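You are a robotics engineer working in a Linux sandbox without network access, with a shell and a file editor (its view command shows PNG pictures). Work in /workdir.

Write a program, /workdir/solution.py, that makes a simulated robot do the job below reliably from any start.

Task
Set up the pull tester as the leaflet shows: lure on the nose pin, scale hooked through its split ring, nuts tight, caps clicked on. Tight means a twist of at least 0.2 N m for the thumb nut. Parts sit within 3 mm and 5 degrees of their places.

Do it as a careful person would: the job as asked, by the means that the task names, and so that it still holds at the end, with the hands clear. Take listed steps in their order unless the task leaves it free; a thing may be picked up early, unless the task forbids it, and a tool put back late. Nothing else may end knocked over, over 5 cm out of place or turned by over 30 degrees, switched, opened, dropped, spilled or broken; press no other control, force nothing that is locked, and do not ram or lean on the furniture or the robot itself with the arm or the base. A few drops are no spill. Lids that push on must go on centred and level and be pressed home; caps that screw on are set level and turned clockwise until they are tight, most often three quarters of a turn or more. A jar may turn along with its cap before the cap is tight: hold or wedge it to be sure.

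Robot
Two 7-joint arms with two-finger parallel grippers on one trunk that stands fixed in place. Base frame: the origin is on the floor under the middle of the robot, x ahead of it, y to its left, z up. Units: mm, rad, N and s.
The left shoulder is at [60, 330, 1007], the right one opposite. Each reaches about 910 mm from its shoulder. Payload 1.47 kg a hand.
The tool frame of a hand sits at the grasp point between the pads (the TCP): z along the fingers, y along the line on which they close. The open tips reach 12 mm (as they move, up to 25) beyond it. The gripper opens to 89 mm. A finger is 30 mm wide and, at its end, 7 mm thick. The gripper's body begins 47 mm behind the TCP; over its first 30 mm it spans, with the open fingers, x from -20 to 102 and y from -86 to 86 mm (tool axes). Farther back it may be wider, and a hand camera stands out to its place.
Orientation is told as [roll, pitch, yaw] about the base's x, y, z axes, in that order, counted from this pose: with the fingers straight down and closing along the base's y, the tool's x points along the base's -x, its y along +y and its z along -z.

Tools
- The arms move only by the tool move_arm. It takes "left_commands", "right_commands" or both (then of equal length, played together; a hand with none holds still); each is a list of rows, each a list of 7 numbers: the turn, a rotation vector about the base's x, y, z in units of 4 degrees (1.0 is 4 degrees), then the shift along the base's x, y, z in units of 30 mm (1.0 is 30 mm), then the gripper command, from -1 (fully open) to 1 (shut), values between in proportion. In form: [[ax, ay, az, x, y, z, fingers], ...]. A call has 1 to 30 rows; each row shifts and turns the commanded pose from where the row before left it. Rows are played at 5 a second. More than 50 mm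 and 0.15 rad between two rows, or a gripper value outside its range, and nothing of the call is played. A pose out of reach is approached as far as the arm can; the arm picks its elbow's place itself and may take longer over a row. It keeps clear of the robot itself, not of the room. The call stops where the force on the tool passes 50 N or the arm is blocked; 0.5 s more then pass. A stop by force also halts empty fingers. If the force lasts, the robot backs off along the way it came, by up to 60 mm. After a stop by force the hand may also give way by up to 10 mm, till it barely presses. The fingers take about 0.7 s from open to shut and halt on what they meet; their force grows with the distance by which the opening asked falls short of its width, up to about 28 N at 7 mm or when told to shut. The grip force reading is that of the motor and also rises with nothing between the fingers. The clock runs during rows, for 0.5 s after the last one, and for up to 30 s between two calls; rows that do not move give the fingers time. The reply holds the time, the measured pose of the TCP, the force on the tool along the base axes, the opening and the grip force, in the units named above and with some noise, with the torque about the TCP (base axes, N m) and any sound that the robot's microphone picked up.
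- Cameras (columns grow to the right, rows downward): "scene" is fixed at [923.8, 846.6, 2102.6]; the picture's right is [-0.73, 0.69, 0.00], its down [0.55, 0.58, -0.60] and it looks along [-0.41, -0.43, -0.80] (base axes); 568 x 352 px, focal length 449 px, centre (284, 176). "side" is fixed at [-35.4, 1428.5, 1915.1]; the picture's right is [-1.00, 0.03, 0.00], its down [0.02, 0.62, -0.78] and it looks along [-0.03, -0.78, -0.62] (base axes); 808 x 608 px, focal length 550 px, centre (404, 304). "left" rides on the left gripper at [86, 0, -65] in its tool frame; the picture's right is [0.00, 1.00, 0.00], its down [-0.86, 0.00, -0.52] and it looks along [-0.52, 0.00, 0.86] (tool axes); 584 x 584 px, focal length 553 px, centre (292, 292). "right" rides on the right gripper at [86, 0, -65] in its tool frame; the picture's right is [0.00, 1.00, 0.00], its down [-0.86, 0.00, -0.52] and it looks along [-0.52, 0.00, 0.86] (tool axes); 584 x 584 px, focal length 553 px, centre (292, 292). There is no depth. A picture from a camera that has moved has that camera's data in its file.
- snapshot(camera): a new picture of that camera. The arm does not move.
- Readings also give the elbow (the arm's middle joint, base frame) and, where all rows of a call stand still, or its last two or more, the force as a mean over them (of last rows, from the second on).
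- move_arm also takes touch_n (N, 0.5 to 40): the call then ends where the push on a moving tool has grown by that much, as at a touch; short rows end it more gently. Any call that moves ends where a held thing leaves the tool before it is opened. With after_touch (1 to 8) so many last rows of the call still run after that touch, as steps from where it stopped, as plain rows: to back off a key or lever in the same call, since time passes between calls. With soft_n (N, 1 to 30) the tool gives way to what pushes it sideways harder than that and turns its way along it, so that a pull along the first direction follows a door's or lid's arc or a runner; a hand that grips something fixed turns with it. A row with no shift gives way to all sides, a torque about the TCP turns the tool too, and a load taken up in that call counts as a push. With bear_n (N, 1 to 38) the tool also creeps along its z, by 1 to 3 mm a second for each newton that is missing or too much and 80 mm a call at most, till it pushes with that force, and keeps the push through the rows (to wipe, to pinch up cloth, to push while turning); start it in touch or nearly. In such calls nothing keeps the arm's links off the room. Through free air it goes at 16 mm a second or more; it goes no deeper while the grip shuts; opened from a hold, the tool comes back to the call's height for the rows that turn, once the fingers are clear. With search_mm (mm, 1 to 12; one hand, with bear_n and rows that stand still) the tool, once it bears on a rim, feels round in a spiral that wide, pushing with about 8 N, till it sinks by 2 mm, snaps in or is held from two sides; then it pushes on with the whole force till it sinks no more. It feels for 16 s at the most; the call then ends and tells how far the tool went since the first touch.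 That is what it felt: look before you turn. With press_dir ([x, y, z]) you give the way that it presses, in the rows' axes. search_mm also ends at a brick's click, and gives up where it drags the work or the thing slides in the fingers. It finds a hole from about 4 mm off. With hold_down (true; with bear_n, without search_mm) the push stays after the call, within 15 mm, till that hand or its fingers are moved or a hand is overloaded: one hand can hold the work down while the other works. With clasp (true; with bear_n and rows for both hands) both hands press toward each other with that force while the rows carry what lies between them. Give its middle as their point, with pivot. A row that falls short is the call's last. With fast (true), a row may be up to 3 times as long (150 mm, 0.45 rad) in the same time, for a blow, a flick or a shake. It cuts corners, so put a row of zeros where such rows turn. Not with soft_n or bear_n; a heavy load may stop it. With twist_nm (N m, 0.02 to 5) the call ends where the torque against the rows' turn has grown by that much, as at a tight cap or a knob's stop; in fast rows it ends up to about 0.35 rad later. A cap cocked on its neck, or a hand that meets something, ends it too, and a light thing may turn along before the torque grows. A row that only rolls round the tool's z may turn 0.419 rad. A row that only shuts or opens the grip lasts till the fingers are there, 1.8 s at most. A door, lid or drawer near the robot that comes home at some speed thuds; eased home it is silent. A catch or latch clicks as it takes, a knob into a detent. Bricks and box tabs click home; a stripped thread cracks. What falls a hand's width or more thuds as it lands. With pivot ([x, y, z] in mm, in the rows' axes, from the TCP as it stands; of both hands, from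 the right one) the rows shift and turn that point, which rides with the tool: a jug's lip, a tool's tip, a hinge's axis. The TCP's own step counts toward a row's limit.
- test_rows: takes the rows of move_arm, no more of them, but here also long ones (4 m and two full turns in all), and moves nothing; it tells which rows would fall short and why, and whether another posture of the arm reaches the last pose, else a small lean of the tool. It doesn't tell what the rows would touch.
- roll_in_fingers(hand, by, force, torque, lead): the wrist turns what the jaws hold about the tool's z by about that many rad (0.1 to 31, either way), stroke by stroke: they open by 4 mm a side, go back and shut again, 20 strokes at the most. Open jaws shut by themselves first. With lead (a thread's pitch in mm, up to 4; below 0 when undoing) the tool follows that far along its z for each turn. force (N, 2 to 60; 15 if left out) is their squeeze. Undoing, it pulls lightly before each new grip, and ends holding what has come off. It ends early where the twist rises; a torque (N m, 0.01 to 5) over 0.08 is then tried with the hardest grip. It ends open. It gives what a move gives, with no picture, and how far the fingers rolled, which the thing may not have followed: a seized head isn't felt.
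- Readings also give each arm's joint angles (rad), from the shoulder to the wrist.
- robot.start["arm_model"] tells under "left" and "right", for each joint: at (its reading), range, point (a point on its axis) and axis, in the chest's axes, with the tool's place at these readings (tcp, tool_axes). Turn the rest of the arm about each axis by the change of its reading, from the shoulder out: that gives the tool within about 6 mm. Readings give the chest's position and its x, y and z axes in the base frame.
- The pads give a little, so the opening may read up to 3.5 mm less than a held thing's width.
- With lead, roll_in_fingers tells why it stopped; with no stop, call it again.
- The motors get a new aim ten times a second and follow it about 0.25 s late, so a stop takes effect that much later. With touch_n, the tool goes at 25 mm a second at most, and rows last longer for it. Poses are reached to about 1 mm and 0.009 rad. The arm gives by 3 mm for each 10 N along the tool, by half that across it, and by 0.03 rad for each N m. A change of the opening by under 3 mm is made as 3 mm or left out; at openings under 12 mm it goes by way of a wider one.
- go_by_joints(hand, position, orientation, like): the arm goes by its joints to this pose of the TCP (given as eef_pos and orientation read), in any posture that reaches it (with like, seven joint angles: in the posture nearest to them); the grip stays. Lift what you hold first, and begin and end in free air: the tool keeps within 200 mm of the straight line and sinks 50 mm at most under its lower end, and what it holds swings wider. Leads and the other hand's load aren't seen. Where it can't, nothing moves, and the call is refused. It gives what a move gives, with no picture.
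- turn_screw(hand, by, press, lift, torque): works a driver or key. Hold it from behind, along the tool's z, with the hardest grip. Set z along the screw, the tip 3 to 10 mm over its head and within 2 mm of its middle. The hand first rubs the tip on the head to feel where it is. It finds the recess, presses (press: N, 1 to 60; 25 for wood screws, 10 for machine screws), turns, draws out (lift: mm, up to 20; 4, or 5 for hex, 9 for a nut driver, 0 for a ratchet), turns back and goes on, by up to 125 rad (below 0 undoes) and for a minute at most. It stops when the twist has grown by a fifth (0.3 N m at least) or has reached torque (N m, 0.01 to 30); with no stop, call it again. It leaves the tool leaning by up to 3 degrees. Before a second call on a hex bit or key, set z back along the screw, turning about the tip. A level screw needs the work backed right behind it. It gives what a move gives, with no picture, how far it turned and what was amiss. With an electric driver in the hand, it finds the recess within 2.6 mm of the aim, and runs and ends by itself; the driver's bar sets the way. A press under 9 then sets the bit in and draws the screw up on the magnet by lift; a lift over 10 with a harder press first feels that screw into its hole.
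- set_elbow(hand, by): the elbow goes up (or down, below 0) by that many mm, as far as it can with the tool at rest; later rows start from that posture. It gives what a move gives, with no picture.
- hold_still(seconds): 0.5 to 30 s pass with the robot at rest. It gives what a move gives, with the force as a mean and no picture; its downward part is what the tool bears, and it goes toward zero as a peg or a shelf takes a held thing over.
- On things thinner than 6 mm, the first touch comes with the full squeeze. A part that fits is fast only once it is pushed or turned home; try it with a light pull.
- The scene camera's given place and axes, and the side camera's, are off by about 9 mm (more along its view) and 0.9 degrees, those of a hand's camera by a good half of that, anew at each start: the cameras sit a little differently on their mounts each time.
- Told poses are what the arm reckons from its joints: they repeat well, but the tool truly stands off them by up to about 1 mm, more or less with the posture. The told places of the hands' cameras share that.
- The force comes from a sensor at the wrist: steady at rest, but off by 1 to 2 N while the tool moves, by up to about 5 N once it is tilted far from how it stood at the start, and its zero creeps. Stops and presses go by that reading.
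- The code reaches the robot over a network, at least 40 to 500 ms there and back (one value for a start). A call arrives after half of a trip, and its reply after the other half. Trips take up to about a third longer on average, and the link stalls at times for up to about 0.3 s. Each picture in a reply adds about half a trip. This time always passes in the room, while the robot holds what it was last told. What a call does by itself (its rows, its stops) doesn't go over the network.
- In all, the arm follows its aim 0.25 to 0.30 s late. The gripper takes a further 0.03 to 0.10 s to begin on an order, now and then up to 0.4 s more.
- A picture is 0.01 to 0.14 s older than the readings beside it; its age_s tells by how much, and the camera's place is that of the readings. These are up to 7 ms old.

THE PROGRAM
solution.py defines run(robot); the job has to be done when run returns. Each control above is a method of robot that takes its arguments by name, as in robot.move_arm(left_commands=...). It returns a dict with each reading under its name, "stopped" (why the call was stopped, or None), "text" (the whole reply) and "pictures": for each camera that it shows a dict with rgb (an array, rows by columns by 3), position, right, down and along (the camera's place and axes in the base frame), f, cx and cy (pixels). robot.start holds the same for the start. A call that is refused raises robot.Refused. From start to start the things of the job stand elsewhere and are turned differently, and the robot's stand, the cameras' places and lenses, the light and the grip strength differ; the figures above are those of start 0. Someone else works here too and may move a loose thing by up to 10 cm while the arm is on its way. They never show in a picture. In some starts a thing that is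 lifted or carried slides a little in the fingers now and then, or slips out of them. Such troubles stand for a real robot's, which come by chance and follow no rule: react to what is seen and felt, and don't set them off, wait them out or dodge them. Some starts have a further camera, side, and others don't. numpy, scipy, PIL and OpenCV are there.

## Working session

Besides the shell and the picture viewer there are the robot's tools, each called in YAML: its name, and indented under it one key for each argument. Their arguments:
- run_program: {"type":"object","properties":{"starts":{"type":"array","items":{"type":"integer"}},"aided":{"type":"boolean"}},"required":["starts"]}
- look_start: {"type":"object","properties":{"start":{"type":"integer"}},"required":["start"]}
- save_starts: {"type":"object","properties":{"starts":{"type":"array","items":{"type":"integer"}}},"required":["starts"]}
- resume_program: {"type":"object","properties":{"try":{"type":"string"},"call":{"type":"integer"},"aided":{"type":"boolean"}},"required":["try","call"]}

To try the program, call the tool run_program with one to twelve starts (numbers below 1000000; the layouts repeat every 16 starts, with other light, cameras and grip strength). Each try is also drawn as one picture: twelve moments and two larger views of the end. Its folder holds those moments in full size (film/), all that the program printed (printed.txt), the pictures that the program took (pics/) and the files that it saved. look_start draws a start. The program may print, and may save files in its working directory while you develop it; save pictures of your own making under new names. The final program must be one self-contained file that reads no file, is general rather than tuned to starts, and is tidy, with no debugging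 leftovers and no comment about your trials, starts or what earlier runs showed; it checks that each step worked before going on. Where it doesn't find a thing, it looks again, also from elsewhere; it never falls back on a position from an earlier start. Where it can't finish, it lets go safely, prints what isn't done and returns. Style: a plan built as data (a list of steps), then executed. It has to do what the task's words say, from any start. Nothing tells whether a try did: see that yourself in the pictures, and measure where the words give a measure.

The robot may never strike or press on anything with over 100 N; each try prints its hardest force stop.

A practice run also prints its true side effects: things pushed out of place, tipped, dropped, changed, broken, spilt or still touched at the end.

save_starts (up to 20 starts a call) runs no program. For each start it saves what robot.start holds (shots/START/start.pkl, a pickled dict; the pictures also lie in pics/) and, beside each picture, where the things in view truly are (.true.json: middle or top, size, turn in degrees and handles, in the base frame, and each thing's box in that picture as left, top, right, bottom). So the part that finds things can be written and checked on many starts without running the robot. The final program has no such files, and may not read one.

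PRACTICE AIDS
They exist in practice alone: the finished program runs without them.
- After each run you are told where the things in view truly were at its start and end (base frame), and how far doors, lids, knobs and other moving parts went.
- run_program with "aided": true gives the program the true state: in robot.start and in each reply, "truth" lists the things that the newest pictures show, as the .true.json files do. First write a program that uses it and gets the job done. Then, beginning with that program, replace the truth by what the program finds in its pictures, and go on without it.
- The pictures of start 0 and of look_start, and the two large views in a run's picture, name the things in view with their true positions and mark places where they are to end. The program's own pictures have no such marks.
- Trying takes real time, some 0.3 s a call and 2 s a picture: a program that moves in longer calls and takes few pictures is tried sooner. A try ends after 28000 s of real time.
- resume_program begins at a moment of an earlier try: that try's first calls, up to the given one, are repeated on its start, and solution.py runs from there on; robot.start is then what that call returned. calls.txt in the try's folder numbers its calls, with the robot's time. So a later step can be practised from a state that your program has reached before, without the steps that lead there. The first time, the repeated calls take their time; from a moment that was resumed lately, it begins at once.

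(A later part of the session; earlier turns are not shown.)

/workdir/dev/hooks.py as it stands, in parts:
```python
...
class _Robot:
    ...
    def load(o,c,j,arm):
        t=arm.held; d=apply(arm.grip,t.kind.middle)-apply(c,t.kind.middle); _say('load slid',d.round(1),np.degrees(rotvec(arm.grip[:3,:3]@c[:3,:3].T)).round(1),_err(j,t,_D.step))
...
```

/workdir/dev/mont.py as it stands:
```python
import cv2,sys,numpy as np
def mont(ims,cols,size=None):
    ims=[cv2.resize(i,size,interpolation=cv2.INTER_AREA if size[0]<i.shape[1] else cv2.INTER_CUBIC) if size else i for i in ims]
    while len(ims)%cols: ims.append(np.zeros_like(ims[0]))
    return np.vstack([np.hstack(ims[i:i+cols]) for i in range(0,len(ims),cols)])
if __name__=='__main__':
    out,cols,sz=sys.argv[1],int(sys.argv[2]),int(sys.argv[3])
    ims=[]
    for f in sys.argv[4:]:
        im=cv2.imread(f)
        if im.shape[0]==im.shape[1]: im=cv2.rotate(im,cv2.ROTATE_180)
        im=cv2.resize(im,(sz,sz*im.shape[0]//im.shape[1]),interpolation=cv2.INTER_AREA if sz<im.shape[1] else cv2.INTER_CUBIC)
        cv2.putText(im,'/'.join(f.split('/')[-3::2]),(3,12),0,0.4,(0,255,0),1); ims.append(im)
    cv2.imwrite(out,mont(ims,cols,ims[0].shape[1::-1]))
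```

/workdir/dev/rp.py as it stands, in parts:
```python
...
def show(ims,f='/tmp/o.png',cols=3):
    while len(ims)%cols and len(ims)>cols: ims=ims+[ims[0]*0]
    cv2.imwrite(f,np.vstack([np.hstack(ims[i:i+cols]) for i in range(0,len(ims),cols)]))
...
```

```bash
cd /workdir; for s in 22 26 31 44; do echo "#### $s"; sed -n '/===== guard/,$p' runs/015_start$s/mylog.txt | cut -c1-170; done; echo "#### 48"; sed -n '/===== peg cap/,/===== left post/p' runs/015_start48/mylog.txt | cut -c1-200
```

```text
#### 22
621 1077s 160c  ===== guard
628 1088s 161c  bed moved [ 0.19  1.21 -0.11  0.34] now [705.56 -54.23 763.94]
628 1088s 162c  refit guard at [ 570.2 -203.8  780.3] tilt 0.1 /0 err [ 0.2  0.2 -0.7] dyaw 0 moved 0.7
628 1088s 163c  carry right w 3.7 lean -0>0 tip [  0. -10.  38.] last
632 1098s 163c  confirm True [ 0.4 -1.1 -0. ]
640 1114s 164c  bed moved [-0.13 -1.6  -0.08 -0.26] now [705.43 -55.83 763.86]
640 1114s 164c  load slid [0.2 0.1 0.1] [ 0.  -0.2 -0.2] off [ 0.4  1.5 54.2] [-0.3  0.   0.4]
644 1123s 165c  load slid [ 0.5 -0.1  0.1] [ 0.3 -0.3 -0.2] off [0.  1.8 5.8] [-0.1  0.4 -0.1]
646 1127s 166c  load slid [0.2 0.2 0.1] [-0.3 -0.2  0. ] off [ 0.1  0.2 53.8] [-0.7  0.  -0.1]
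650 1133s 166c  load slid [0.2 0.  0.1] [-0.  -0.2 -0. ] off [-0.8  5.6 45.9] [-2.2 -0.1  0.2]
652 1135s 167c  load slid [0.1 0.  0. ] [-0.  -0.2  0. ] off [-1.2  5.3 51.3] [-2.1 -0.  -0. ]
654 1137s 167c  load slid [0.3 0.  0.1] [-0.1 -0.1 -0. ] off [-0.   0.9 51. ] [-0.1 -0.1  0. ]
658 1144s 168c  load slid [ 0.3 -0.1  0. ] [ 0.1 -0.1  0.1] off [ 1.1  6.1 46. ] [-2.3 -0.1 -0.3]
659 1145s 168c  SETBACK the guard does not go into its place
664 1157s 168c  load slid [-0.1  0.3  0.5] [-0.2 -0.2 -0.2] off [ -99.5 -170.1   -8.6] [-0.1  0.2  0.5]
665 1159s 168c  SETBACK something lies where the guard was to be set down
675 1171s 170c  bed moved [-0.12 -0.16 -0.01  0.25] now [705.14 -55.92 763.53]
675 1171s 171c  refit guard at [ 570.3 -199.9  780.2] tilt 0.0 /0 err [ 0.3 -0.9 -0.8] dyaw 1 moved 10.3
675 1171s 171c   ===== left post
681 1179s 173c   bed moved [ 0.91 -0.46  0.54 -0.24] now [706.05 -56.37 764.06]
681 1179s 175c   refit post at [670.1   2.1 794. ] tilt 0.0 /0 err [ 1.1 -0.9 -0. ] dyaw -0 moved 0.6
681 1179s 175c   sits? off [ 0.1 -0.8 -0.1] [ 0.  -0.  -0.1]
681 1179s 175c   ===== right post
687 1188s 179c   refit post at [670.2 -71.1 793.1] tilt 0.0 /0 err [ 0.2 -0.1 -0.9] dyaw 0 moved 0.5
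687 1188s 179c   sits? off [ 0.3  0.5 -0.7] [-0.  -0.   0.2]
693 1197s 181c  bed moved [-0.59  0.46 -0.06  0.23] now [705.28 -55.79 763.79]
693 1197s 181c  refit guard at [ 570.6 -199.5  779.6] tilt 0.1 /0 err [ 0.6 -0.5 -1.4] dyaw 0 moved 0.7
693 1197s 182c  carry right w 3.7 lean 0>-0 tip [  0. -10.  38.] last
705 1222s 183c  bed moved [ 0.05 -0.6  -0.07 -0.2 ] now [705.34 -56.39 763.73]
705 1222s 183c  load slid [ 0.4 -0.3 -0.1] [-0.3 -0.5  0.3] off [-0.1  0.5 54. ] [ 0.7  0.3 -0.2]
710 1232s 184c  load slid [ 0.2  0.1 -0.2] [-0.3  0.1  0.3] off [-0.1  0.6 -0.7] [-0.1  0.4 -0.1]
719 1244s 186c  refit guard at [669.8 -34.  808.3] tilt 0.0 /0 err [-0.2  0.  -0.7] dyaw -0 moved 0.4
719 1244s 186c  sits? off [-0.1  0.7 -0.4] [-0.   0.   0.5]
719 1244s 186c  ===== lever
726 1254s 188c  bed moved [-0.32  0.41 -0.03  0.23] now [705.33 -56.14 763.69]
726 1254s 189c  refit lever at [ 679.7 -186.1  784.3] tilt 0.7 /0 err [ 0.7 -0.1 -0.7] dyaw 0 moved 0.6
726 1254s 189c  sits? off [ 0.1  0.8 -0.6] [ 0.   0.7 -0.8]
726 1254s 189c  ===== scale
732 1262s 192c  refit scale at [ 706.3 -101.3  786. ] tilt 0.1 /0 err [ 0.3  0.7 -2. ] dyaw 0 moved 1.7
732 1262s 192c  sits? off [0.7 1.4 0. ] [0.1 0.1 0.1]
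734 1268s 193c END
#### 26
605 1098s 157c  ===== guard
613 1109s 158c  bed moved [0.02 0.69 0.01 0.16] now [ 704.99 -154.44  764.34]
613 1109s 159c  refit guard at [ 570.2 -304.   780.5] tilt 0.0 /0 err [ 0.2 -0.  -0.5] dyaw 0 moved 0.9
613 1109s 159c  carry right w 3.7 lean -0>0 tip [ 0. -0. 38.] last
626 1134s 161c  bed moved [ 0.52 -0.32 -0.01 -0.13] now [ 705.52 -154.75  764.33]
626 1134s 161c  load slid [ 0.2 -0.2 -0.3] [-0.1  0.   0.5] off [-0.6  0.5 54.7] [ 0.  -0.1 -0.4]
630 1141s 162c  load slid [-0. -0. -0.] [ 0.1 -0.3  0.1] off [ 0.1 -4.3 47.3] [ 5. -0.  0.]
632 1143s 162c  load slid [ 0.3 -0.   0.1] [ 0.  -0.1 -0. ] off [-0.5 -4.1 53.9] [4.8 0.  0. ]
634 1145s 162c  load slid [0.2 0.  0.1] [-0. -0.  0.] off [ 0.9 -0.5 51.3] [-0.2 -0.3 -0.1]
638 1151s 163c  load slid [-0.  -0.1 -0. ] [ 0.1 -0.2  0. ] off [ 2.5 -6.2 47.6] [ 3.9 -0.3  0. ]
640 1153s 163c  load slid [0.1 0.  0. ] [-0.  -0.1  0. ] off [ 1.5 -6.4 50.5] [ 3.3 -0.  -0. ]
641 1155s 163c  SETBACK the guard does not go into its place
646 1167s 164c  load slid [-0.   0.1  0.3] [-0.3 -0.3 -0.2] off [ -99.4 -171.5   -9. ] [-0.3 -0.3  0.4]
647 1169s 164c  SETBACK something lies where the guard was to be set down
658 1183s 166c  bed moved [0.25 0.69 0.11 0.3 ] now [ 705.4  -154.27  764.44]
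658 1183s 166c  refit guard at [ 570.2 -303.7  781.3] tilt 0.1 /0 err [0.2 0.3 0.3] dyaw 1 moved 8.7
658 1183s 166c   ===== left post
665 1192s 168c   bed moved [-0.19 -0.75 -0.45 -0.36] now [ 705.22 -155.03  763.99]
665 1192s 171c   refit post at [669.2 -96.2 793.8] tilt 0.0 /0 err [ 0.2  0.8 -0.2] dyaw 0 moved 0.7
665 1192s 171c   sits? off [ 0.1 -0.4 -0.2] [0.  0.  0.1]
665 1192s 171c   ===== right post
672 1203s 175c   refit post at [ 669.  -169.7  793.7] tilt 0.0 /0 err [ 0.   1.3 -0.3] dyaw 0 moved 0.6
672 1203s 175c   sits? off [-0.2  0.4 -0.3] [-0.  0.  0.]
680 1215s 176c  bed moved [ 0.43  0.28  0.2  -0.26] now [ 705.62 -154.4   764.22]
680 1215s 177c  refit guard at [ 569.9 -303.5  781.3] tilt 0.1 /0 err [-0.1  0.5  0.3] dyaw 1 moved 0.4
680 1215s 177c  carry right w 3.7 lean -10>-10 tip [ 0.  11.5 42.3] last
684 1224s 178c  confirm True [ 0.3  0.8 -0.2]
689 1236s 179c    > stopped (right hand): the held thing left the tool; the commanded pose is now the measured one
689 1236s 179c  SETBACK the guard slipped out of the fingers
698 1248s 180c  bed moved [-0.08 -0.56 -0.    0.24] now [ 705.54 -154.96  764.22]
698 1248s 181c  LOST guard [ 640. -217.  888.]
701 1253s 184c  refit guard at [ 554.3 -227.2  784.2] tilt 90.2 /90 err [0.3 0.8 0.2] dyaw 0 moved 135.6
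707 1263s 185c  bed moved [ 0.67  1.28 -0.05  0.18] now [ 706.21 -153.68  764.17]
707 1263s 187c  refit guard at [ 554.3 -226.9  784.1] tilt 90.2 /90 err [0.3 1.1 0.1] dyaw 0 moved 0.3
707 1263s 187c   ===== left post
714 1273s 189c   bed moved [-1.02 -1.57 -0.39 -0.27] now [ 705.19 -155.26  763.78]
714 1273s 191c   refit post at [669.3 -96.5 793.6] tilt 0.0 /0 err [ 0.3  0.5 -0.4] dyaw 0 moved 0.1
714 1273s 192c   sits? off [ 0.1 -0.5 -0.2] [0.  0.  0.2]
714 1273s 192c   ===== right post
721 1284s 195c   refit post at [ 669.  -169.9  793.6] tilt 0.0 /0 err [ 0.   1.1 -0.4] dyaw 0 moved 0.0
721 1284s 195c   sits? off [-0.2  0.4 -0.3] [-0.  0.  0.]
727 1293s 197c  bed moved [ 0.92  1.58 -0.    0.28] now [ 706.12 -153.3   763.83]
727 1293s 199c  refit guard at [ 554.2 -226.7  784.3] tilt 90.2 /90 err [0.2 1.3 0.3] dyaw 0 moved 0.2
727 1293s 199c  carry left w 3.7 lean 50>-40 tip [ 0.  -3.3 46. ] last
742 1325s 201c  bed moved [-1.44 -1.86  0.07  0.05] now [ 704.7  -155.17  763.9 ]
742 1325s 201c  load slid [ 0.3 -0.1  0.1] [-0.6 -0.1  0.3] off [ 1.9  2.7 53.5] [-0.1 -0.6  0.1]
747 1336s 202c  bed moved [ 0.03 -0.96 -0.02  0.04] now [ 704.74 -156.13  763.88]
747 1336s 202c  load slid [-0.  -0.2  0. ] [ 0.3 -0.  -0.7] off [ 0.   0.3 -0. ] [-0.   0.8  0.3]
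757 1350s 204c  bed moved [ 0.7   1.46  0.18 -0.36] now [ 705.43 -154.67  764.05]
757 1350s 206c  refit guard at [ 668.8 -132.8  809. ] tilt 0.0 /0 err [-0.2  2.2  0. ] dyaw 0 BAD moved 1.4
757 1350s 206c  sits? off [-0.6 -0.  -0. ] [-0.   0.   0.4]
757 1350s 206c  ===== lever
765 1365s 210c  refit lever at [ 679.8 -284.6  783.6] tilt 1.7 /0 err [ 0.8  1.4 -1.4] dyaw 0 moved 2.1
765 1365s 210c  sits? off [ 0.2  0.5 -1.6] [-1.6  0.7 -0.6]
765 1365s 210c  ===== scale
771 1374s 213c  refit scale at [ 706.4 -200.8  787.2] tilt 0.0 /0 err [ 0.4  1.2 -0.8] dyaw 0 moved 0.8
771 1374s 213c  sits? off [0.9 0.6 0.7] [ 0.  -0.   0.1]
773 1380s 214c END
#### 31
710 1477s 188c  ===== guard
716 1489s 190c  refit guard at [619.7 -55.2 780.9] tilt 0.1 /0 err [-0.3 -0.2 -0.1] dyaw -0 moved 0.7
716 1489s 191c  carry left w 3.7 lean -10>-10 tip [ 0.   8.2 38.8] last
728 1515s 193c  load slid [0.6 0.  0.4] [-0.2 -0.6  0.1] off [ 0.5  0.3 54.1] [-0.5 -0.2 -0.2]
732 1526s 194c  load slid [ 0.2 -0.   0.2] [ 0.4 -0.1 -0.4] off [-0.3 -0.6  4.4] [0.  0.4 0.2]
734 1530s 194c  load slid [0.2 0.7 0.3] [-0.4  0.4 -0.8] off [ 1.1  0.6 52.8] [0.4 0.2 1. ]
738 1540s 195c  load slid [0.  0.3 0.1] [-0.1  0.2 -0.4] off [0.4 1.4 9.3] [0.3 0.1 0.4]
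740 1544s 195c  load slid [0.2 0.3 0. ] [-0.4  0.2 -0.2] off [ 0.5  0.3 55. ] [ 0.4 -0.2  0.7]
745 1556s 196c  load slid [ 0.2  0.  -0. ] [ 0.1  0.1 -0.5] off [ 0.6 -0.7  3.6] [ 0.  -0.2  0.3]
747 1561s 196c  load slid [ 0.3  0.1 -0.1] [-0.2  0.1  0.2] off [ 0.2 -0.5 53.8] [ 0.3 -0.2 -0.1]
751 1569s 197c  load slid [ 0.1 -0.   0. ] [0.1 0.1 0.1] off [-0.6  4.  46.8] [-4.   0.2  0.2]
752 1571s 197c  SETBACK the guard does not go into its place
757 1581s 197c  load slid [-0.1 -0.2 -0.1] [0.3 0.  0. ] off [ -97.8 -171.    -7.8] [ 0.1  0.5 -0.4]
758 1584s 197c  SETBACK something lies where the guard was to be set down
768 1600s 199c  bed moved [1.04 0.44 0.13 0.33] now [754.57  93.9  764.38]
768 1600s 200c  refit guard at [620.2 -48.9 780.7] tilt 0.1 /0 err [ 0.2  0.1 -0.3] dyaw 0 moved 11.9
768 1600s 200c   ===== left post
774 1610s 203c   bed moved [-0.61 -0.71  0.19 -0.49] now [753.96  93.19 764.57]
774 1610s 208c   refit post at [717.6 151.8 794.1] tilt 0.0 /0 err [ 0.6 -0.2  0.1] dyaw 2 moved 0.7
774 1610s 208c   sits? off [-0.2 -0.6 -0.4] [ 0.  -0.   1.4]
774 1610s 208c   ===== right post
780 1625s 212c   refit post at [718.7  78.  794.2] tilt 0.1 /0 err [ 0.7 -0.   0.2] dyaw 1 moved 0.7
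780 1625s 212c   sits? off [ 0.3  0.5 -0.4] [-0.  -0.   0.9]
786 1638s 214c  bed moved [ 0.53  0.46 -0.01 -0.11] now [754.76  93.45 764.68]
786 1638s 215c  refit guard at [620.3 -48.6 781.1] tilt 0.0 /0 err [0.3 0.4 0.1] dyaw 0 moved 0.5
786 1638s 215c  carry left w 3.7 lean 10>10 tip [ 0.   1.7 40.6] last
790 1648s 216c  confirm True [-0.4 -0.2 -0.7]
798 1663s 217c  bed moved [-1.19 -0.55 -0.09  0.09] now [753.57  92.9  764.59]
798 1663s 217c  load slid [ 0.4 -0.1 -0.4] [-0.3 -0.3  0.6] off [ 1.   0.9 55.1] [-0.3 -0.3 -0.7]
803 1676s 218c  load slid [ 0.3  0.2 -0.1] [ 0.8  0.2 -1. ] off [ 0.2 -0.9 -0.7] [-0.   0.9  1. ]
812 1691s 221c  refit guard at [717.6 114.3 809. ] tilt 0.3 /0 err [-0.4  0.3  0. ] dyaw -0 moved 0.8
812 1691s 221c  sits? off [ 0.3 -0.2 -0.6] [-0.3 -0.1  0.4]
812 1691s 221c  ===== lever
819 1704s 223c  bed moved [ 0.71  0.18 -0.18  0.16] now [754.06  92.88 764.39]
819 1704s 225c  refit lever at [728.1 -38.8 785.1] tilt 0.9 /0 err [0.1 0.2 0.1] dyaw -0 moved 1.3
819 1704s 225c  sits? off [-0.7 -0.8 -0.5] [-0.5  0.8  0.3]
819 1704s 225c  ===== scale
826 1715s 228c  refit scale at [754.1  47.5 788. ] tilt 0.1 /0 err [ 0.1  0.5 -0. ] dyaw 0 moved 0.9
826 1715s 228c  sits? off [-0.1  0.7  1.1] [ 0.1  0.  -0.2]
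828 1722s 229c END
#### 44
729 1504s 208c  ===== guard
735 1516s 211c  refit guard at [580.5  43.  751.7] tilt 90.0 /90 err [ 0.5 -0.  -0.3] dyaw 0 moved 0.6
735 1516s 211c  carry right w 68.8 lean 40>-50 tip [-2.5  0.  56.1] last
745 1542s 213c  REFUSED go_by_joints it found no way there; nothing moved
746 1546s 213c    > heard: thud / stopped in row 13 (right hand): the held thing left the tool; the commanded pose is now the measured one
746 1546s 213c  SETBACK the arm was stopped on its way
747 1548s 213c  SETBACK the guard slipped out of the fingers
756 1561s 215c  bed moved [-0.4  -0.47 -0.01  0.07] now [755.36 142.66 764.45]
756 1561s 216c  refit guard at [637.5  92.3 751.9] tilt 90.0 /90 err [-0.5  0.3 -0.1] dyaw 0 moved 155.6
762 1571s 219c  refit guard at [637.7  92.6 751.9] tilt 90.0 /90 err [-0.3  0.6 -0.1] dyaw 0 moved 0.4
762 1571s 219c   ===== left post
768 1582s 224c   refit post at [719.5 201.5 794. ] tilt 0.1 /0 err [-0.5 -0.5  0. ] dyaw -1 moved 0.2
768 1582s 224c   sits? off [-0.1 -0.6 -0.4] [ 0.   0.1 -0.8]
768 1582s 224c   ===== right post
774 1594s 229c   refit post at [719.4 128.3 794.1] tilt 0.0 /0 err [-0.6  0.3  0.1] dyaw 1 moved 0.1
774 1594s 229c   sits? off [-0.   0.7 -0.4] [ 0.   0.  -0.3]
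781 1608s 232c  refit guard at [637.8  92.4 751.5] tilt 90.0 /90 err [-0.2  0.4 -0.5] dyaw 0 moved 0.5
781 1608s 232c  SETBACK no grasp fits the guard where it lies
788 1620s 234c  refit guard at [637.8  92.6 751.7] tilt 90.0 /90 err [-0.2  0.6 -0.3] dyaw 0 moved 0.3
788 1620s 235c  SETBACK no grasp fits the guard where it lies
794 1629s 237c  refit guard at [638.   92.5 751.9] tilt 90.0 /90 err [-0.   0.5 -0.1] dyaw 0 moved 0.3
794 1629s 237c  SETBACK the guard can be neither gripped nor pushed free
800 1638s 239c  refit guard at [638.1  92.5 751.8] tilt 90.0 /90 err [ 0.1  0.5 -0.2] dyaw 0 moved 0.1
800 1638s 239c   ===== left post
806 1647s 243c   refit post at [719.7 201.7 793.9] tilt 0.0 /0 err [-0.3 -0.3 -0.1] dyaw -0 moved 0.1
806 1647s 243c   sits? off [-0.1 -0.6 -0.5] [ 0.  -0.  -0.1]
806 1647s 243c   ===== right post
812 1657s 246c   refit post at [719.5 128.2 793.8] tilt 0.1 /0 err [-0.5  0.2 -0.2] dyaw 1 moved 0.2
812 1657s 247c   sits? off [-0.   0.7 -0.5] [0.1 0.1 0.2]
818 1669s 249c  refit guard at [637.9  92.7 751.5] tilt 90.0 /90 err [-0.1  0.7 -0.5] dyaw 0 moved 0.4
818 1669s 249c  SETBACK no grasp fits the guard where it lies
824 1679s 251c  refit guard at [637.9  92.5 751.6] tilt 90.0 /90 err [-0.1  0.5 -0.4] dyaw 0 moved 0.2
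824 1679s 251c  SETBACK no grasp fits the guard where it lies
824 1679s 251c  FAILED guard dev: too many setbacks
824 1679s 251c  ===== lever
830 1688s 257c  refit lever at [728.5  12.1 785.5] tilt 3.2 /0 err [-0.5  0.1  0.5] dyaw -0 moved 1.6
830 1688s 258c  sits? off [-0.8 -0.9  0.1] [-3.1  0.7  0.2]
830 1688s 258c  ===== scale
836 1701s 261c  refit scale at [756.   96.5 787.3] tilt 0.0 /0 err [ 0.   0.5 -0.7] dyaw 0 moved 0.3
836 1701s 262c  sits? off [ 0.5 -0.3  0.8] [ 0.   0.  -0.6]
838 1709s 262c END
#### 48
509 996s 130c  ===== peg cap
515 1006s 131c  refit peg cap at [ 585.3 -316.6  757.1] tilt 0.0 /0 err [ 0.3  0.4 -0.9] dyaw 0 moved 0.8
515 1006s 133c  carry right w 19 lean 10>10 tip [0.2 0.  6.1] last
527 1030s 134c  load slid [-0.1  0.2 -0.1] [-0.2 -0.1 -0. ] off [ 0.6 -0.4 18.4] [-0.2  0.1 -0. ]
531 1036s 134c  load slid [ 0.1  0.  -0.2] [-0.1 -0.1 -0. ] off [ 0.6 -0.1  1.9] [ 0.1 -0.  -0. ]
533 1040s 134c    > heard: snap
541 1051s 137c  refit peg cap at [ 756.5 -136.2  805.1] tilt 0.3 /0 err [ 0.5 -0.2 -0.9] dyaw 0 moved 0.2
541 1051s 138c  sits? off [0.7 0.3 2. ] [ 0.  -0.3 -0. ]
541 1051s 138c  ===== left post
```

```bash
cd /workdir; awk '$1>=641 && $1<=659' runs/015_start22/mycalls.txt | cut -c1-230; echo; awk '$1>=627 && $1<=641' runs/015_start26/mycalls.txt | cut -c1-230; echo; awk '$1>=729 && $1<=752' runs/015_start31/mycalls.txt | cut -c1-230
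```

```text
641 1115.7 mo r n1 {'touch_n': 6} [669.3, -44.5, 892.1] [0.0, 0.009, -1.564] F[-0.8, -0.1, 0.6] M[0.01, -0.11, -0.01] w3.9 25.8 
642 1122.3 mo r n30 {'touch_n': 4} [669.1, -43.5, 846.2] [0.0, 0.007, -1.578] F[-0.2, 2.0, 1.0] M[0.16, -0.08, -0.01] w3.9 25.4 stopped in row 29 (right hand): the force on the tool changed by as much as was asked; the commanded p
643 1123.2 mo r n1  [669.0, -43.4, 846.3] [-0.002, 0.005, -1.578] F[-0.5, 2.6, 1.0] M[0.2, -0.1, -0.01] w3.9 25.6 
645 1126.8 mo r n10  [669.0, -44.9, 894.4] [0.0, -0.001, -1.578] F[-0.7, -0.1, 0.1] M[0.01, -0.1, -0.01] w3.9 25.2 
647 1128.3 mo r n1 {'touch_n': 6} [669.0, -44.5, 892.0] [0.0, 0.009, -1.578] F[-0.6, 0.0, 0.2] M[0.0, -0.09, -0.01] w3.9 25.8 
648 1132.4 mo r n30 {'touch_n': 4} [668.6, -39.6, 886.6] [0.0, -0.026, -1.576] F[-0.5, -0.2, 2.5] M[-0.06, -0.08, 0.0] w3.9 26.0 stopped in row 17 (right hand): the force on the tool changed by as much as was asked; the commanded 
649 1133.2 mo r n1  [668.3, -39.0, 886.8] [0.002, -0.023, -1.574] F[-0.7, -0.3, 4.0] M[-0.12, -0.11, -0.01] w3.9 25.5 
651 1135.0 mo r n2  [667.9, -39.6, 892.1] [0.0, -0.018, -1.576] F[-0.8, 0.2, 0.7] M[-0.04, -0.12, -0.01] w3.9 26.2 
653 1136.9 mo r n2 {'touch_n': 6} [669.1, -45.5, 891.4] [0.0, 0.019, -1.576] F[-0.8, -0.2, 0.4] M[0.02, -0.11, -0.01] w3.9 25.8 
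655 1138.5 mo r n1 {'touch_n': 6} [670.5, -45.7, 891.1] [0.0, 0.019, -1.574] F[-0.4, -0.2, 0.3] M[0.03, -0.06, -0.01] w3.9 24.8 
656 1142.7 mo r n30 {'touch_n': 4} [670.4, -40.2, 886.5] [0.002, -0.023, -1.581] F[-0.8, -0.2, 2.3] M[-0.06, -0.06, -0.02] w3.9 26.3 stopped in row 17 (right hand): the force on the tool changed by as much as was asked; the comman
657 1143.6 mo r n1  [670.0, -39.4, 886.8] [0.001, -0.018, -1.58] F[-0.7, -0.2, 4.1] M[-0.14, -0.03, -0.02] w3.9 25.4 
659 1145.3 mo r n2  [669.3, -39.7, 891.9] [-0.002, -0.016, -1.579] F[-0.8, 0.2, 0.1] M[-0.02, -0.11, -0.02] w3.9 25.8 

627 1136.2 mo r n1 {'touch_n': 6} [670.7, -132.7, 891.7] [0.0, -0.005, -1.557] F[0.0, 0.4, 0.1] M[-0.04, -0.02, 0.0] w4.0 21.7 
628 1140.0 mo r n30 {'touch_n': 4} [670.3, -139.5, 887.8] [0.0, 0.087, -1.557] F[0.2, 0.4, 1.5] M[0.01, 0.02, -0.01] w4.0 21.8 stopped in row 16 (right hand): the force on the tool changed by as much as was asked; the commanded po
629 1140.9 mo r n1  [670.5, -139.8, 887.8] [0.0, 0.086, -1.557] F[0.1, 0.4, 1.1] M[-0.02, 0.02, -0.01] w4.0 22.0 
631 1143.0 mo r n2  [669.9, -140.0, 894.5] [0.0, 0.086, -1.557] F[0.0, 0.3, 0.3] M[-0.03, -0.01, 0.0] w4.0 22.0 
633 1144.8 mo r n2 {'touch_n': 6} [671.1, -133.8, 892.1] [0.004, -0.001, -1.559] F[0.0, 0.4, 0.4] M[-0.04, -0.02, 0.0] w4.0 21.8 
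635 1146.4 mo r n1 {'touch_n': 6} [672.0, -134.0, 891.7] [-0.005, 0.004, -1.557] F[0.2, 0.2, 0.4] M[0.0, 0.01, 0.0] w4.0 22.1 
636 1150.5 mo r n30 {'touch_n': 4} [672.8, -141.0, 888.4] [0.002, 0.075, -1.557] F[-0.6, 0.5, 3.7] M[0.1, -0.02, 0.01] w4.0 21.2 stopped in row 17 (right hand): the force on the tool changed by as much as was asked; the commanded 
637 1151.4 mo r n1  [672.8, -141.8, 888.3] [0.007, 0.072, -1.557] F[0.2, 0.5, 4.3] M[0.17, 0.02, 0.0] w4.0 21.3 
639 1153.2 mo r n2  [671.6, -142.0, 891.2] [0.002, 0.063, -1.557] F[0.0, 0.3, 0.3] M[-0.03, -0.01, -0.01] w4.0 22.1 
641 1155.2 mo r n2 {'touch_n': 6} [672.3, -134.9, 892.9] [0.0, 0.003, -1.557] F[0.1, 0.2, 0.4] M[-0.01, -0.01, -0.01] w4.0 21.7 

729 1517.6 mo l n1 {'touch_n': 6} [717.0, 126.7, 891.9] [-0.004, -0.164, -1.559] F[-0.2, -0.5, -0.1] M[0.07, -0.03, -0.02] w4.0 22.3 
730 1524.9 mo l n30 {'touch_n': 4} [717.4, 125.8, 846.2] [-0.002, -0.164, -1.567] F[-0.2, -1.3, 0.7] M[0.0, -0.05, -0.01] w4.0 22.1 stopped in row 30 (left hand): the force on the tool changed by as much as was asked; the commande
731 1526.1 mo l n1  [717.4, 125.8, 846.2] [-0.002, -0.162, -1.567] F[-0.4, -1.4, 0.6] M[0.02, -0.02, -0.01] w4.0 22.9 
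733 1530.2 mo l n10  [717.9, 126.9, 894.9] [-0.002, -0.161, -1.567] F[-0.3, -0.6, -0.5] M[0.08, -0.03, -0.02] w4.0 22.6 
735 1532.4 mo l n1 {'touch_n': 6} [716.9, 127.2, 893.1] [0.006, -0.173, -1.583] F[-0.4, -0.6, -0.1] M[0.08, -0.06, -0.01] w4.0 22.5 
736 1539.2 mo l n30 {'touch_n': 4} [717.3, 127.5, 850.6] [-0.002, -0.166, -1.585] F[0.2, -0.2, -1.3] M[0.1, -0.05, -0.01] w4.0 23.0 stopped in row 29 (left hand): the force on the tool changed by as much as was asked; the commande
737 1540.3 mo l n1  [717.3, 127.6, 851.4] [-0.001, -0.166, -1.587] F[-0.4, -0.3, -0.9] M[0.11, -0.01, -0.02] w4.0 22.2 
739 1544.1 mo l n9  [717.0, 126.9, 897.2] [-0.002, -0.168, -1.585] F[-0.1, -0.3, -0.3] M[0.03, -0.02, -0.02] w4.0 22.2 
741 1546.3 mo l n1 {'touch_n': 6} [717.3, 127.1, 892.6] [-0.009, -0.171, -1.593] F[-0.3, -0.6, 0.1] M[0.08, -0.03, -0.01] w4.0 22.5 
742 1553.3 mo l n30 {'touch_n': 4} [717.8, 125.3, 850.0] [0.002, -0.18, -1.599] F[1.4, -0.4, 0.2] M[0.05, -0.16, 0.05] w4.0 22.7 
743 1555.3 mo l n5 {'touch_n': 4} [717.5, 126.0, 845.3] [0.004, -0.183, -1.597] F[0.3, -0.1, 0.9] M[0.03, -0.07, 0.05] w4.0 22.3 stopped in row 5 (left hand): the force on the tool changed by as much as was asked; the commanded po
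744 1556.4 mo l n1  [717.4, 125.6, 845.7] [0.002, -0.176, -1.601] F[1.6, 0.0, 0.5] M[-0.04, -0.15, 0.13] w4.0 22.8 
746 1560.7 mo l n11  [716.8, 125.4, 895.9] [-0.002, -0.174, -1.604] F[-0.2, -0.5, -0.3] M[0.07, -0.03, -0.02] w4.0 22.9 
748 1562.9 mo l n1 {'touch_n': 6} [716.3, 126.5, 892.9] [-0.002, -0.174, -1.604] F[-0.2, -0.4, -0.2] M[0.07, -0.03, -0.02] w4.0 22.7 
749 1567.5 mo l n30 {'touch_n': 4} [716.0, 131.8, 887.7] [-0.005, -0.258, -1.597] F[-0.2, -0.5, 1.9] M[-0.02, -0.01, -0.02] w4.0 23.1 stopped in row 18 (left hand): the force on the tool changed by as much as was asked; the comman
750 1568.7 mo l n1  [716.0, 132.6, 887.9] [-0.004, -0.25, -1.599] F[-0.3, -0.5, 3.3] M[-0.11, -0.02, -0.02] w4.0 23.0 
752 1571.4 mo l n2  [715.4, 132.6, 893.3] [-0.005, -0.243, -1.597] F[-0.4, -0.3, -0.4] M[0.03, -0.06, -0.01] w4.0 22.7 
```

```bash
cd /workdir; for r in runs/01[345]_*; do echo "## $r"; sed -n '/===== guard/,/===== lever/p' $r/mylog.txt | grep "load slid" | sed 's/.*off/off/' | tr '\n' ';' | cut -c1-420; echo; done
```

```text
## runs/013_start0
off [ 2.5 -0.1 54. ] [ 0.2  0.2 -0.5];off [ 0.1  0.  -0.6] [ 0.1 -0.2 -0.1];

## runs/013_start11

## runs/013_start12
off [ 0.6  2.3 56.5] [-1.2  0.1  0.6];off [ 1.9  0.1 50. ] [-1.7 -0.6 -1.1];off [ 0.8  1.5 51.5] [-1.8 -0.4  0.1];off [ 0.1  1.  52.8] [-0.6 -0.6 -0.9];off [-0.5  1.2 53.2] [-0.5 -0.2 -0. ];off [-0.9  0.8 53.3] [-0.1 -0.2 -0.3];off [-0.6  1.2 53.1] [-0.6 -0.1 -0.4];off [-0.9  0.9 53.1] [-0.1 -0.1 -0.4];off [ -96.9 -169.5   -9.1] [ 0.2 -0.3  1.1];

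## runs/013_start14

## runs/013_start5

## runs/013_start8

## runs/014_start13
off [-0.  -0.2 54.1] [-0.3  0.6  0.2];off [-0.4  1.3  5.6] [ 0.4 -0.4 -0.1];off [-0.  -0.3 54.8] [ 0.1  0.  -0.1];off [0.7 1.5 5.6] [ 0.  -0.3  0.1];off [ 0.4 -0.  52.8] [-0.6 -0.2  0.1];off [ 1.2 -0.1 13.3] [ 0.2  0.6 -0.3];off [ 1.1  0.3 54.7] [ 0.2  0.  -0.3];off [ 1.7  4.1 47.5] [-2.2 -0.3 -0.1];off [ -98.4 -171.9   -6.7] [ 1.1  2.7 -0.2];off [ 0.   0.  54.2] [ 0.5 -0.   0.3];off [-0.1  0.5 -0.9] [ 0.3  0.3 -0.2]

## runs/014_start33
off [-0.7 -0.2 54.8] [-0.1 -0.3  0.2];off [-0.1 -0.4 -1.1] [-0.1 -0.6 -0.8];

## runs/014_start34
off [-0.7  0.3 54.1] [-0.2 -0.   0.5];off [ 0.3 -0.6  0.7] [0.1 0.3 0.1];

## runs/014_start35
off [ 1.8 -0.5 55.5] [0.2 0.2 0.8];off [-0.7  0.1  0.5] [ 0.5 -0.1 -0.1];

## runs/014_start36

## runs/014_start39

## runs/014_start41
off [-0.   0.2 54.8] [ 0.2 -0.   1.3];off [0.1 1.6 1. ] [ 0.3 -0.3 -0.3];

## runs/014_start46

## runs/015_start22
off [ 0.4  1.5 54.2] [-0.3  0.   0.4];off [0.  1.8 5.8] [-0.1  0.4 -0.1];off [ 0.1  0.2 53.8] [-0.7  0.  -0.1];off [-0.8  5.6 45.9] [-2.2 -0.1  0.2];off [-1.2  5.3 51.3] [-2.1 -0.  -0. ];off [-0.   0.9 51. ] [-0.1 -0.1  0. ];off [ 1.1  6.1 46. ] [-2.3 -0.1 -0.3];off [ -99.5 -170.1   -8.6] [-0.1  0.2  0.5];off [-0.1  0.5 54. ] [ 0.7  0.3 -0.2];off [-0.1  0.6 -0.7] [-0.1  0.4 -0.1];

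## runs/015_start26
off [-0.6  0.5 54.7] [ 0.  -0.1 -0.4];off [ 0.1 -4.3 47.3] [ 5. -0.  0.];off [-0.5 -4.1 53.9] [4.8 0.  0. ];off [ 0.9 -0.5 51.3] [-0.2 -0.3 -0.1];off [ 2.5 -6.2 47.6] [ 3.9 -0.3  0. ];off [ 1.5 -6.4 50.5] [ 3.3 -0.  -0. ];off [ -99.4 -171.5   -9. ] [-0.3 -0.3  0.4];off [ 1.9  2.7 53.5] [-0.1 -0.6  0.1];off [ 0.   0.3 -0. ] [-0.   0.8  0.3];

## runs/015_start31
off [ 0.5  0.3 54.1] [-0.5 -0.2 -0.2];off [-0.3 -0.6  4.4] [0.  0.4 0.2];off [ 1.1  0.6 52.8] [0.4 0.2 1. ];off [0.4 1.4 9.3] [0.3 0.1 0.4];off [ 0.5  0.3 55. ] [ 0.4 -0.2  0.7];off [ 0.6 -0.7  3.6] [ 0.  -0.2  0.3];off [ 0.2 -0.5 53.8] [ 0.3 -0.2 -0.1];off [-0.6  4.  46.8] [-4.   0.2  0.2];off [ -97.8 -171.    -7.8] [ 0.1  0.5 -0.4];off [ 1.   0.9 55.1] [-0.3 -0.3 -0.7];off [ 0.2 -0.9 -0.7] [-0.   0.9  1. ];

## runs/015_start37
off [-0.4  0.8 54.2] [-0.   0.5 -0.4];off [-0.   0.4 -0.3] [-0.3  0.2 -0.1];

## runs/015_start40
off [ 0.  -0.5 54.4] [-0.5 -0.4  0.2];off [-0.4  1.2 -0.2] [-0.2 -0.1 -0.3];

## runs/015_start44

## runs/015_start45
off [-1.1  0.4 53.7] [-0.   0.3 -0. ];off [-0.3  0.2 -0.9] [0.1 0.4 0.3];

## runs/015_start48
off [ 2.2  0.7 54.7] [ 0.1  0.4 -1.2];off [-0.  -0.7 -0.7] [0.2 0.1 0.1];
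```

```bash
cd /workdir/dev; sed -n 1,40p off.py; ./x <<'EOF'
ims=[]
for run,ns in (('015_start26',(626,630,638)),('015_start22',(646,650,658))):
    r=Run(run)
    for n in ns:
        e,j,V,t=r.load('hand',n)
        ims.append(V[0].rgb[...,::-1].copy())
        print(run,n,[(x['name'][-5:],x['centre'],x['tilt'],x['yaw']) for x in V[0].truth if 'guard' in x['name']])
show(ims)
EOF
```

```text
import os,sys; os.environ['OMP_NUM_THREADS']='1'; os.environ['OPENBLAS_NUM_THREADS']='1'
sys.path.insert(0,'/workdir/dev'); import build
from sol import *
import pickle,time
from mont import mont
from base import rpy2R
np.set_printoptions(precision=2,suppress=True,linewidth=170); cv2.setNumThreads(1)
NAMES={'lure cradle':CRADLE,'striped pike lure':LURE,'clamp bridge':BRIDGE,'pull lever':LEVER,'brass spring scale':SCALE,'grooved guard post':POST,'amber guard':GUARD,'thumb nut':NUT,'pivot cap':PIVOT_CAP,'peg cap':PEG_CAP,'pull tester bed':BED,'tester board':BOARD,'pull tester leaflet':LEAFLET}
def bbc(k): h=k.shape.hull; return (h.max(0)+h.min(0))/2
def loadsv(f):
    L=[r for r in pickle.load(open(f,'rb')) if r['cam'] in('left','right')]
    lens={h:Lens() for h in('left','right')}; V=[]; tr={}
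    for h in lens:
        B=[r['pic']['position']-apply(pose(r['read'][h+'_eef_pos'],rpy2R(r['read'][h+'_orientation'])),CAMERA[:3,3]) for r in L if r['cam']==h]
        lens[h].bias=np.median(B,0) if B else 0
    for r in L:
        h=r['cam']; v=View(r['pic'],lens[h],lens[h].bias,r['read'][h+'_gripper_width']); v.tag=r['tag']; v.side=h; v.rgb=r['pic']['rgb']; V.append(v)
        for t in r['truth'] or []: tr[t['name'],tuple(t['centre'])]=t
    return V,lens,list(tr.values())
def truething(t):
    k=NAMES[t['name']]; R=rot(np.radians(t['yaw']+90)*EZ); th=Thing(k,pose(t['centre']-R@bbc(k),R)); th.t=t; return th
def draw(v,things,center=None,half=146,size=400,others=None,lying=True):
    im=TONES[v.rgb][...,::-1].copy(); zoom=size/2/half
    c=np.array([291.5,291.5]) if center is None else v.project(np.array(center,float))
    M=np.array([[zoom,0,zoom*(half-c[0])],[0,zoom,zoom*(half-c[1])]],float)
    out=cv2.warpAffine(im,M,(size,size),flags=cv2.INTER_CUBIC if zoom>1 else cv2.INTER_AREA)
    for th in things:
        e=Edges(v,th,others or things,3,lying)
        for uv,s in zip(e.pixels@M[:,:2].T+M[:,2],e.misses(.7)[1]): cv2.circle(out,tuple(int(x) for x in uv*16),10,(0,255,0) if s>.2 else (255,0,255),-1,cv2.LINE_AA,4)
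    return out
015_start26 626 [(' post', [669.0, -97.0, 794.0], 0, -90.0), (' post', [669.0, -171.0, 794.0], 0, 90.0), ('guard', [669.0, -133.0, 865.0], 0, 90.0)]
015_start26 630 [(' post', [669.0, -99.0, 794.0], 4, -90.0), (' post', [670.0, -171.0, 794.0], 1, 90.0), ('guard', [670.0, -137.0, 852.0], 5, 91.0)]
015_start26 638 [(' post', [670.0, -100.0, 795.0], 7, -90.0), (' post', [671.0, -173.0, 795.0], 5, 90.0), ('guard', [673.0, -140.0, 853.0], 4, 91.0)]
015_start22 646 [(' post', [670.0, 3.0, 794.0], 0, -90.0), (' post', [669.0, -71.0, 794.0], 0, 90.0), ('guard', [669.0, -36.0, 859.0], 5, 90.0)]
015_start22 650 [(' post', [670.0, 3.0, 794.0], 0, -90.0), (' post', [669.0, -70.0, 794.0], 3, 90.0), ('guard', [669.0, -31.0, 852.0], 6, 90.0)]
015_start22 658 [(' post', [670.0, 3.0, 794.0], 1, -90.0), (' post', [670.0, -70.0, 794.0], 2, 90.0), ('guard', [670.0, -31.0, 852.0], 6, 89.0)]
```

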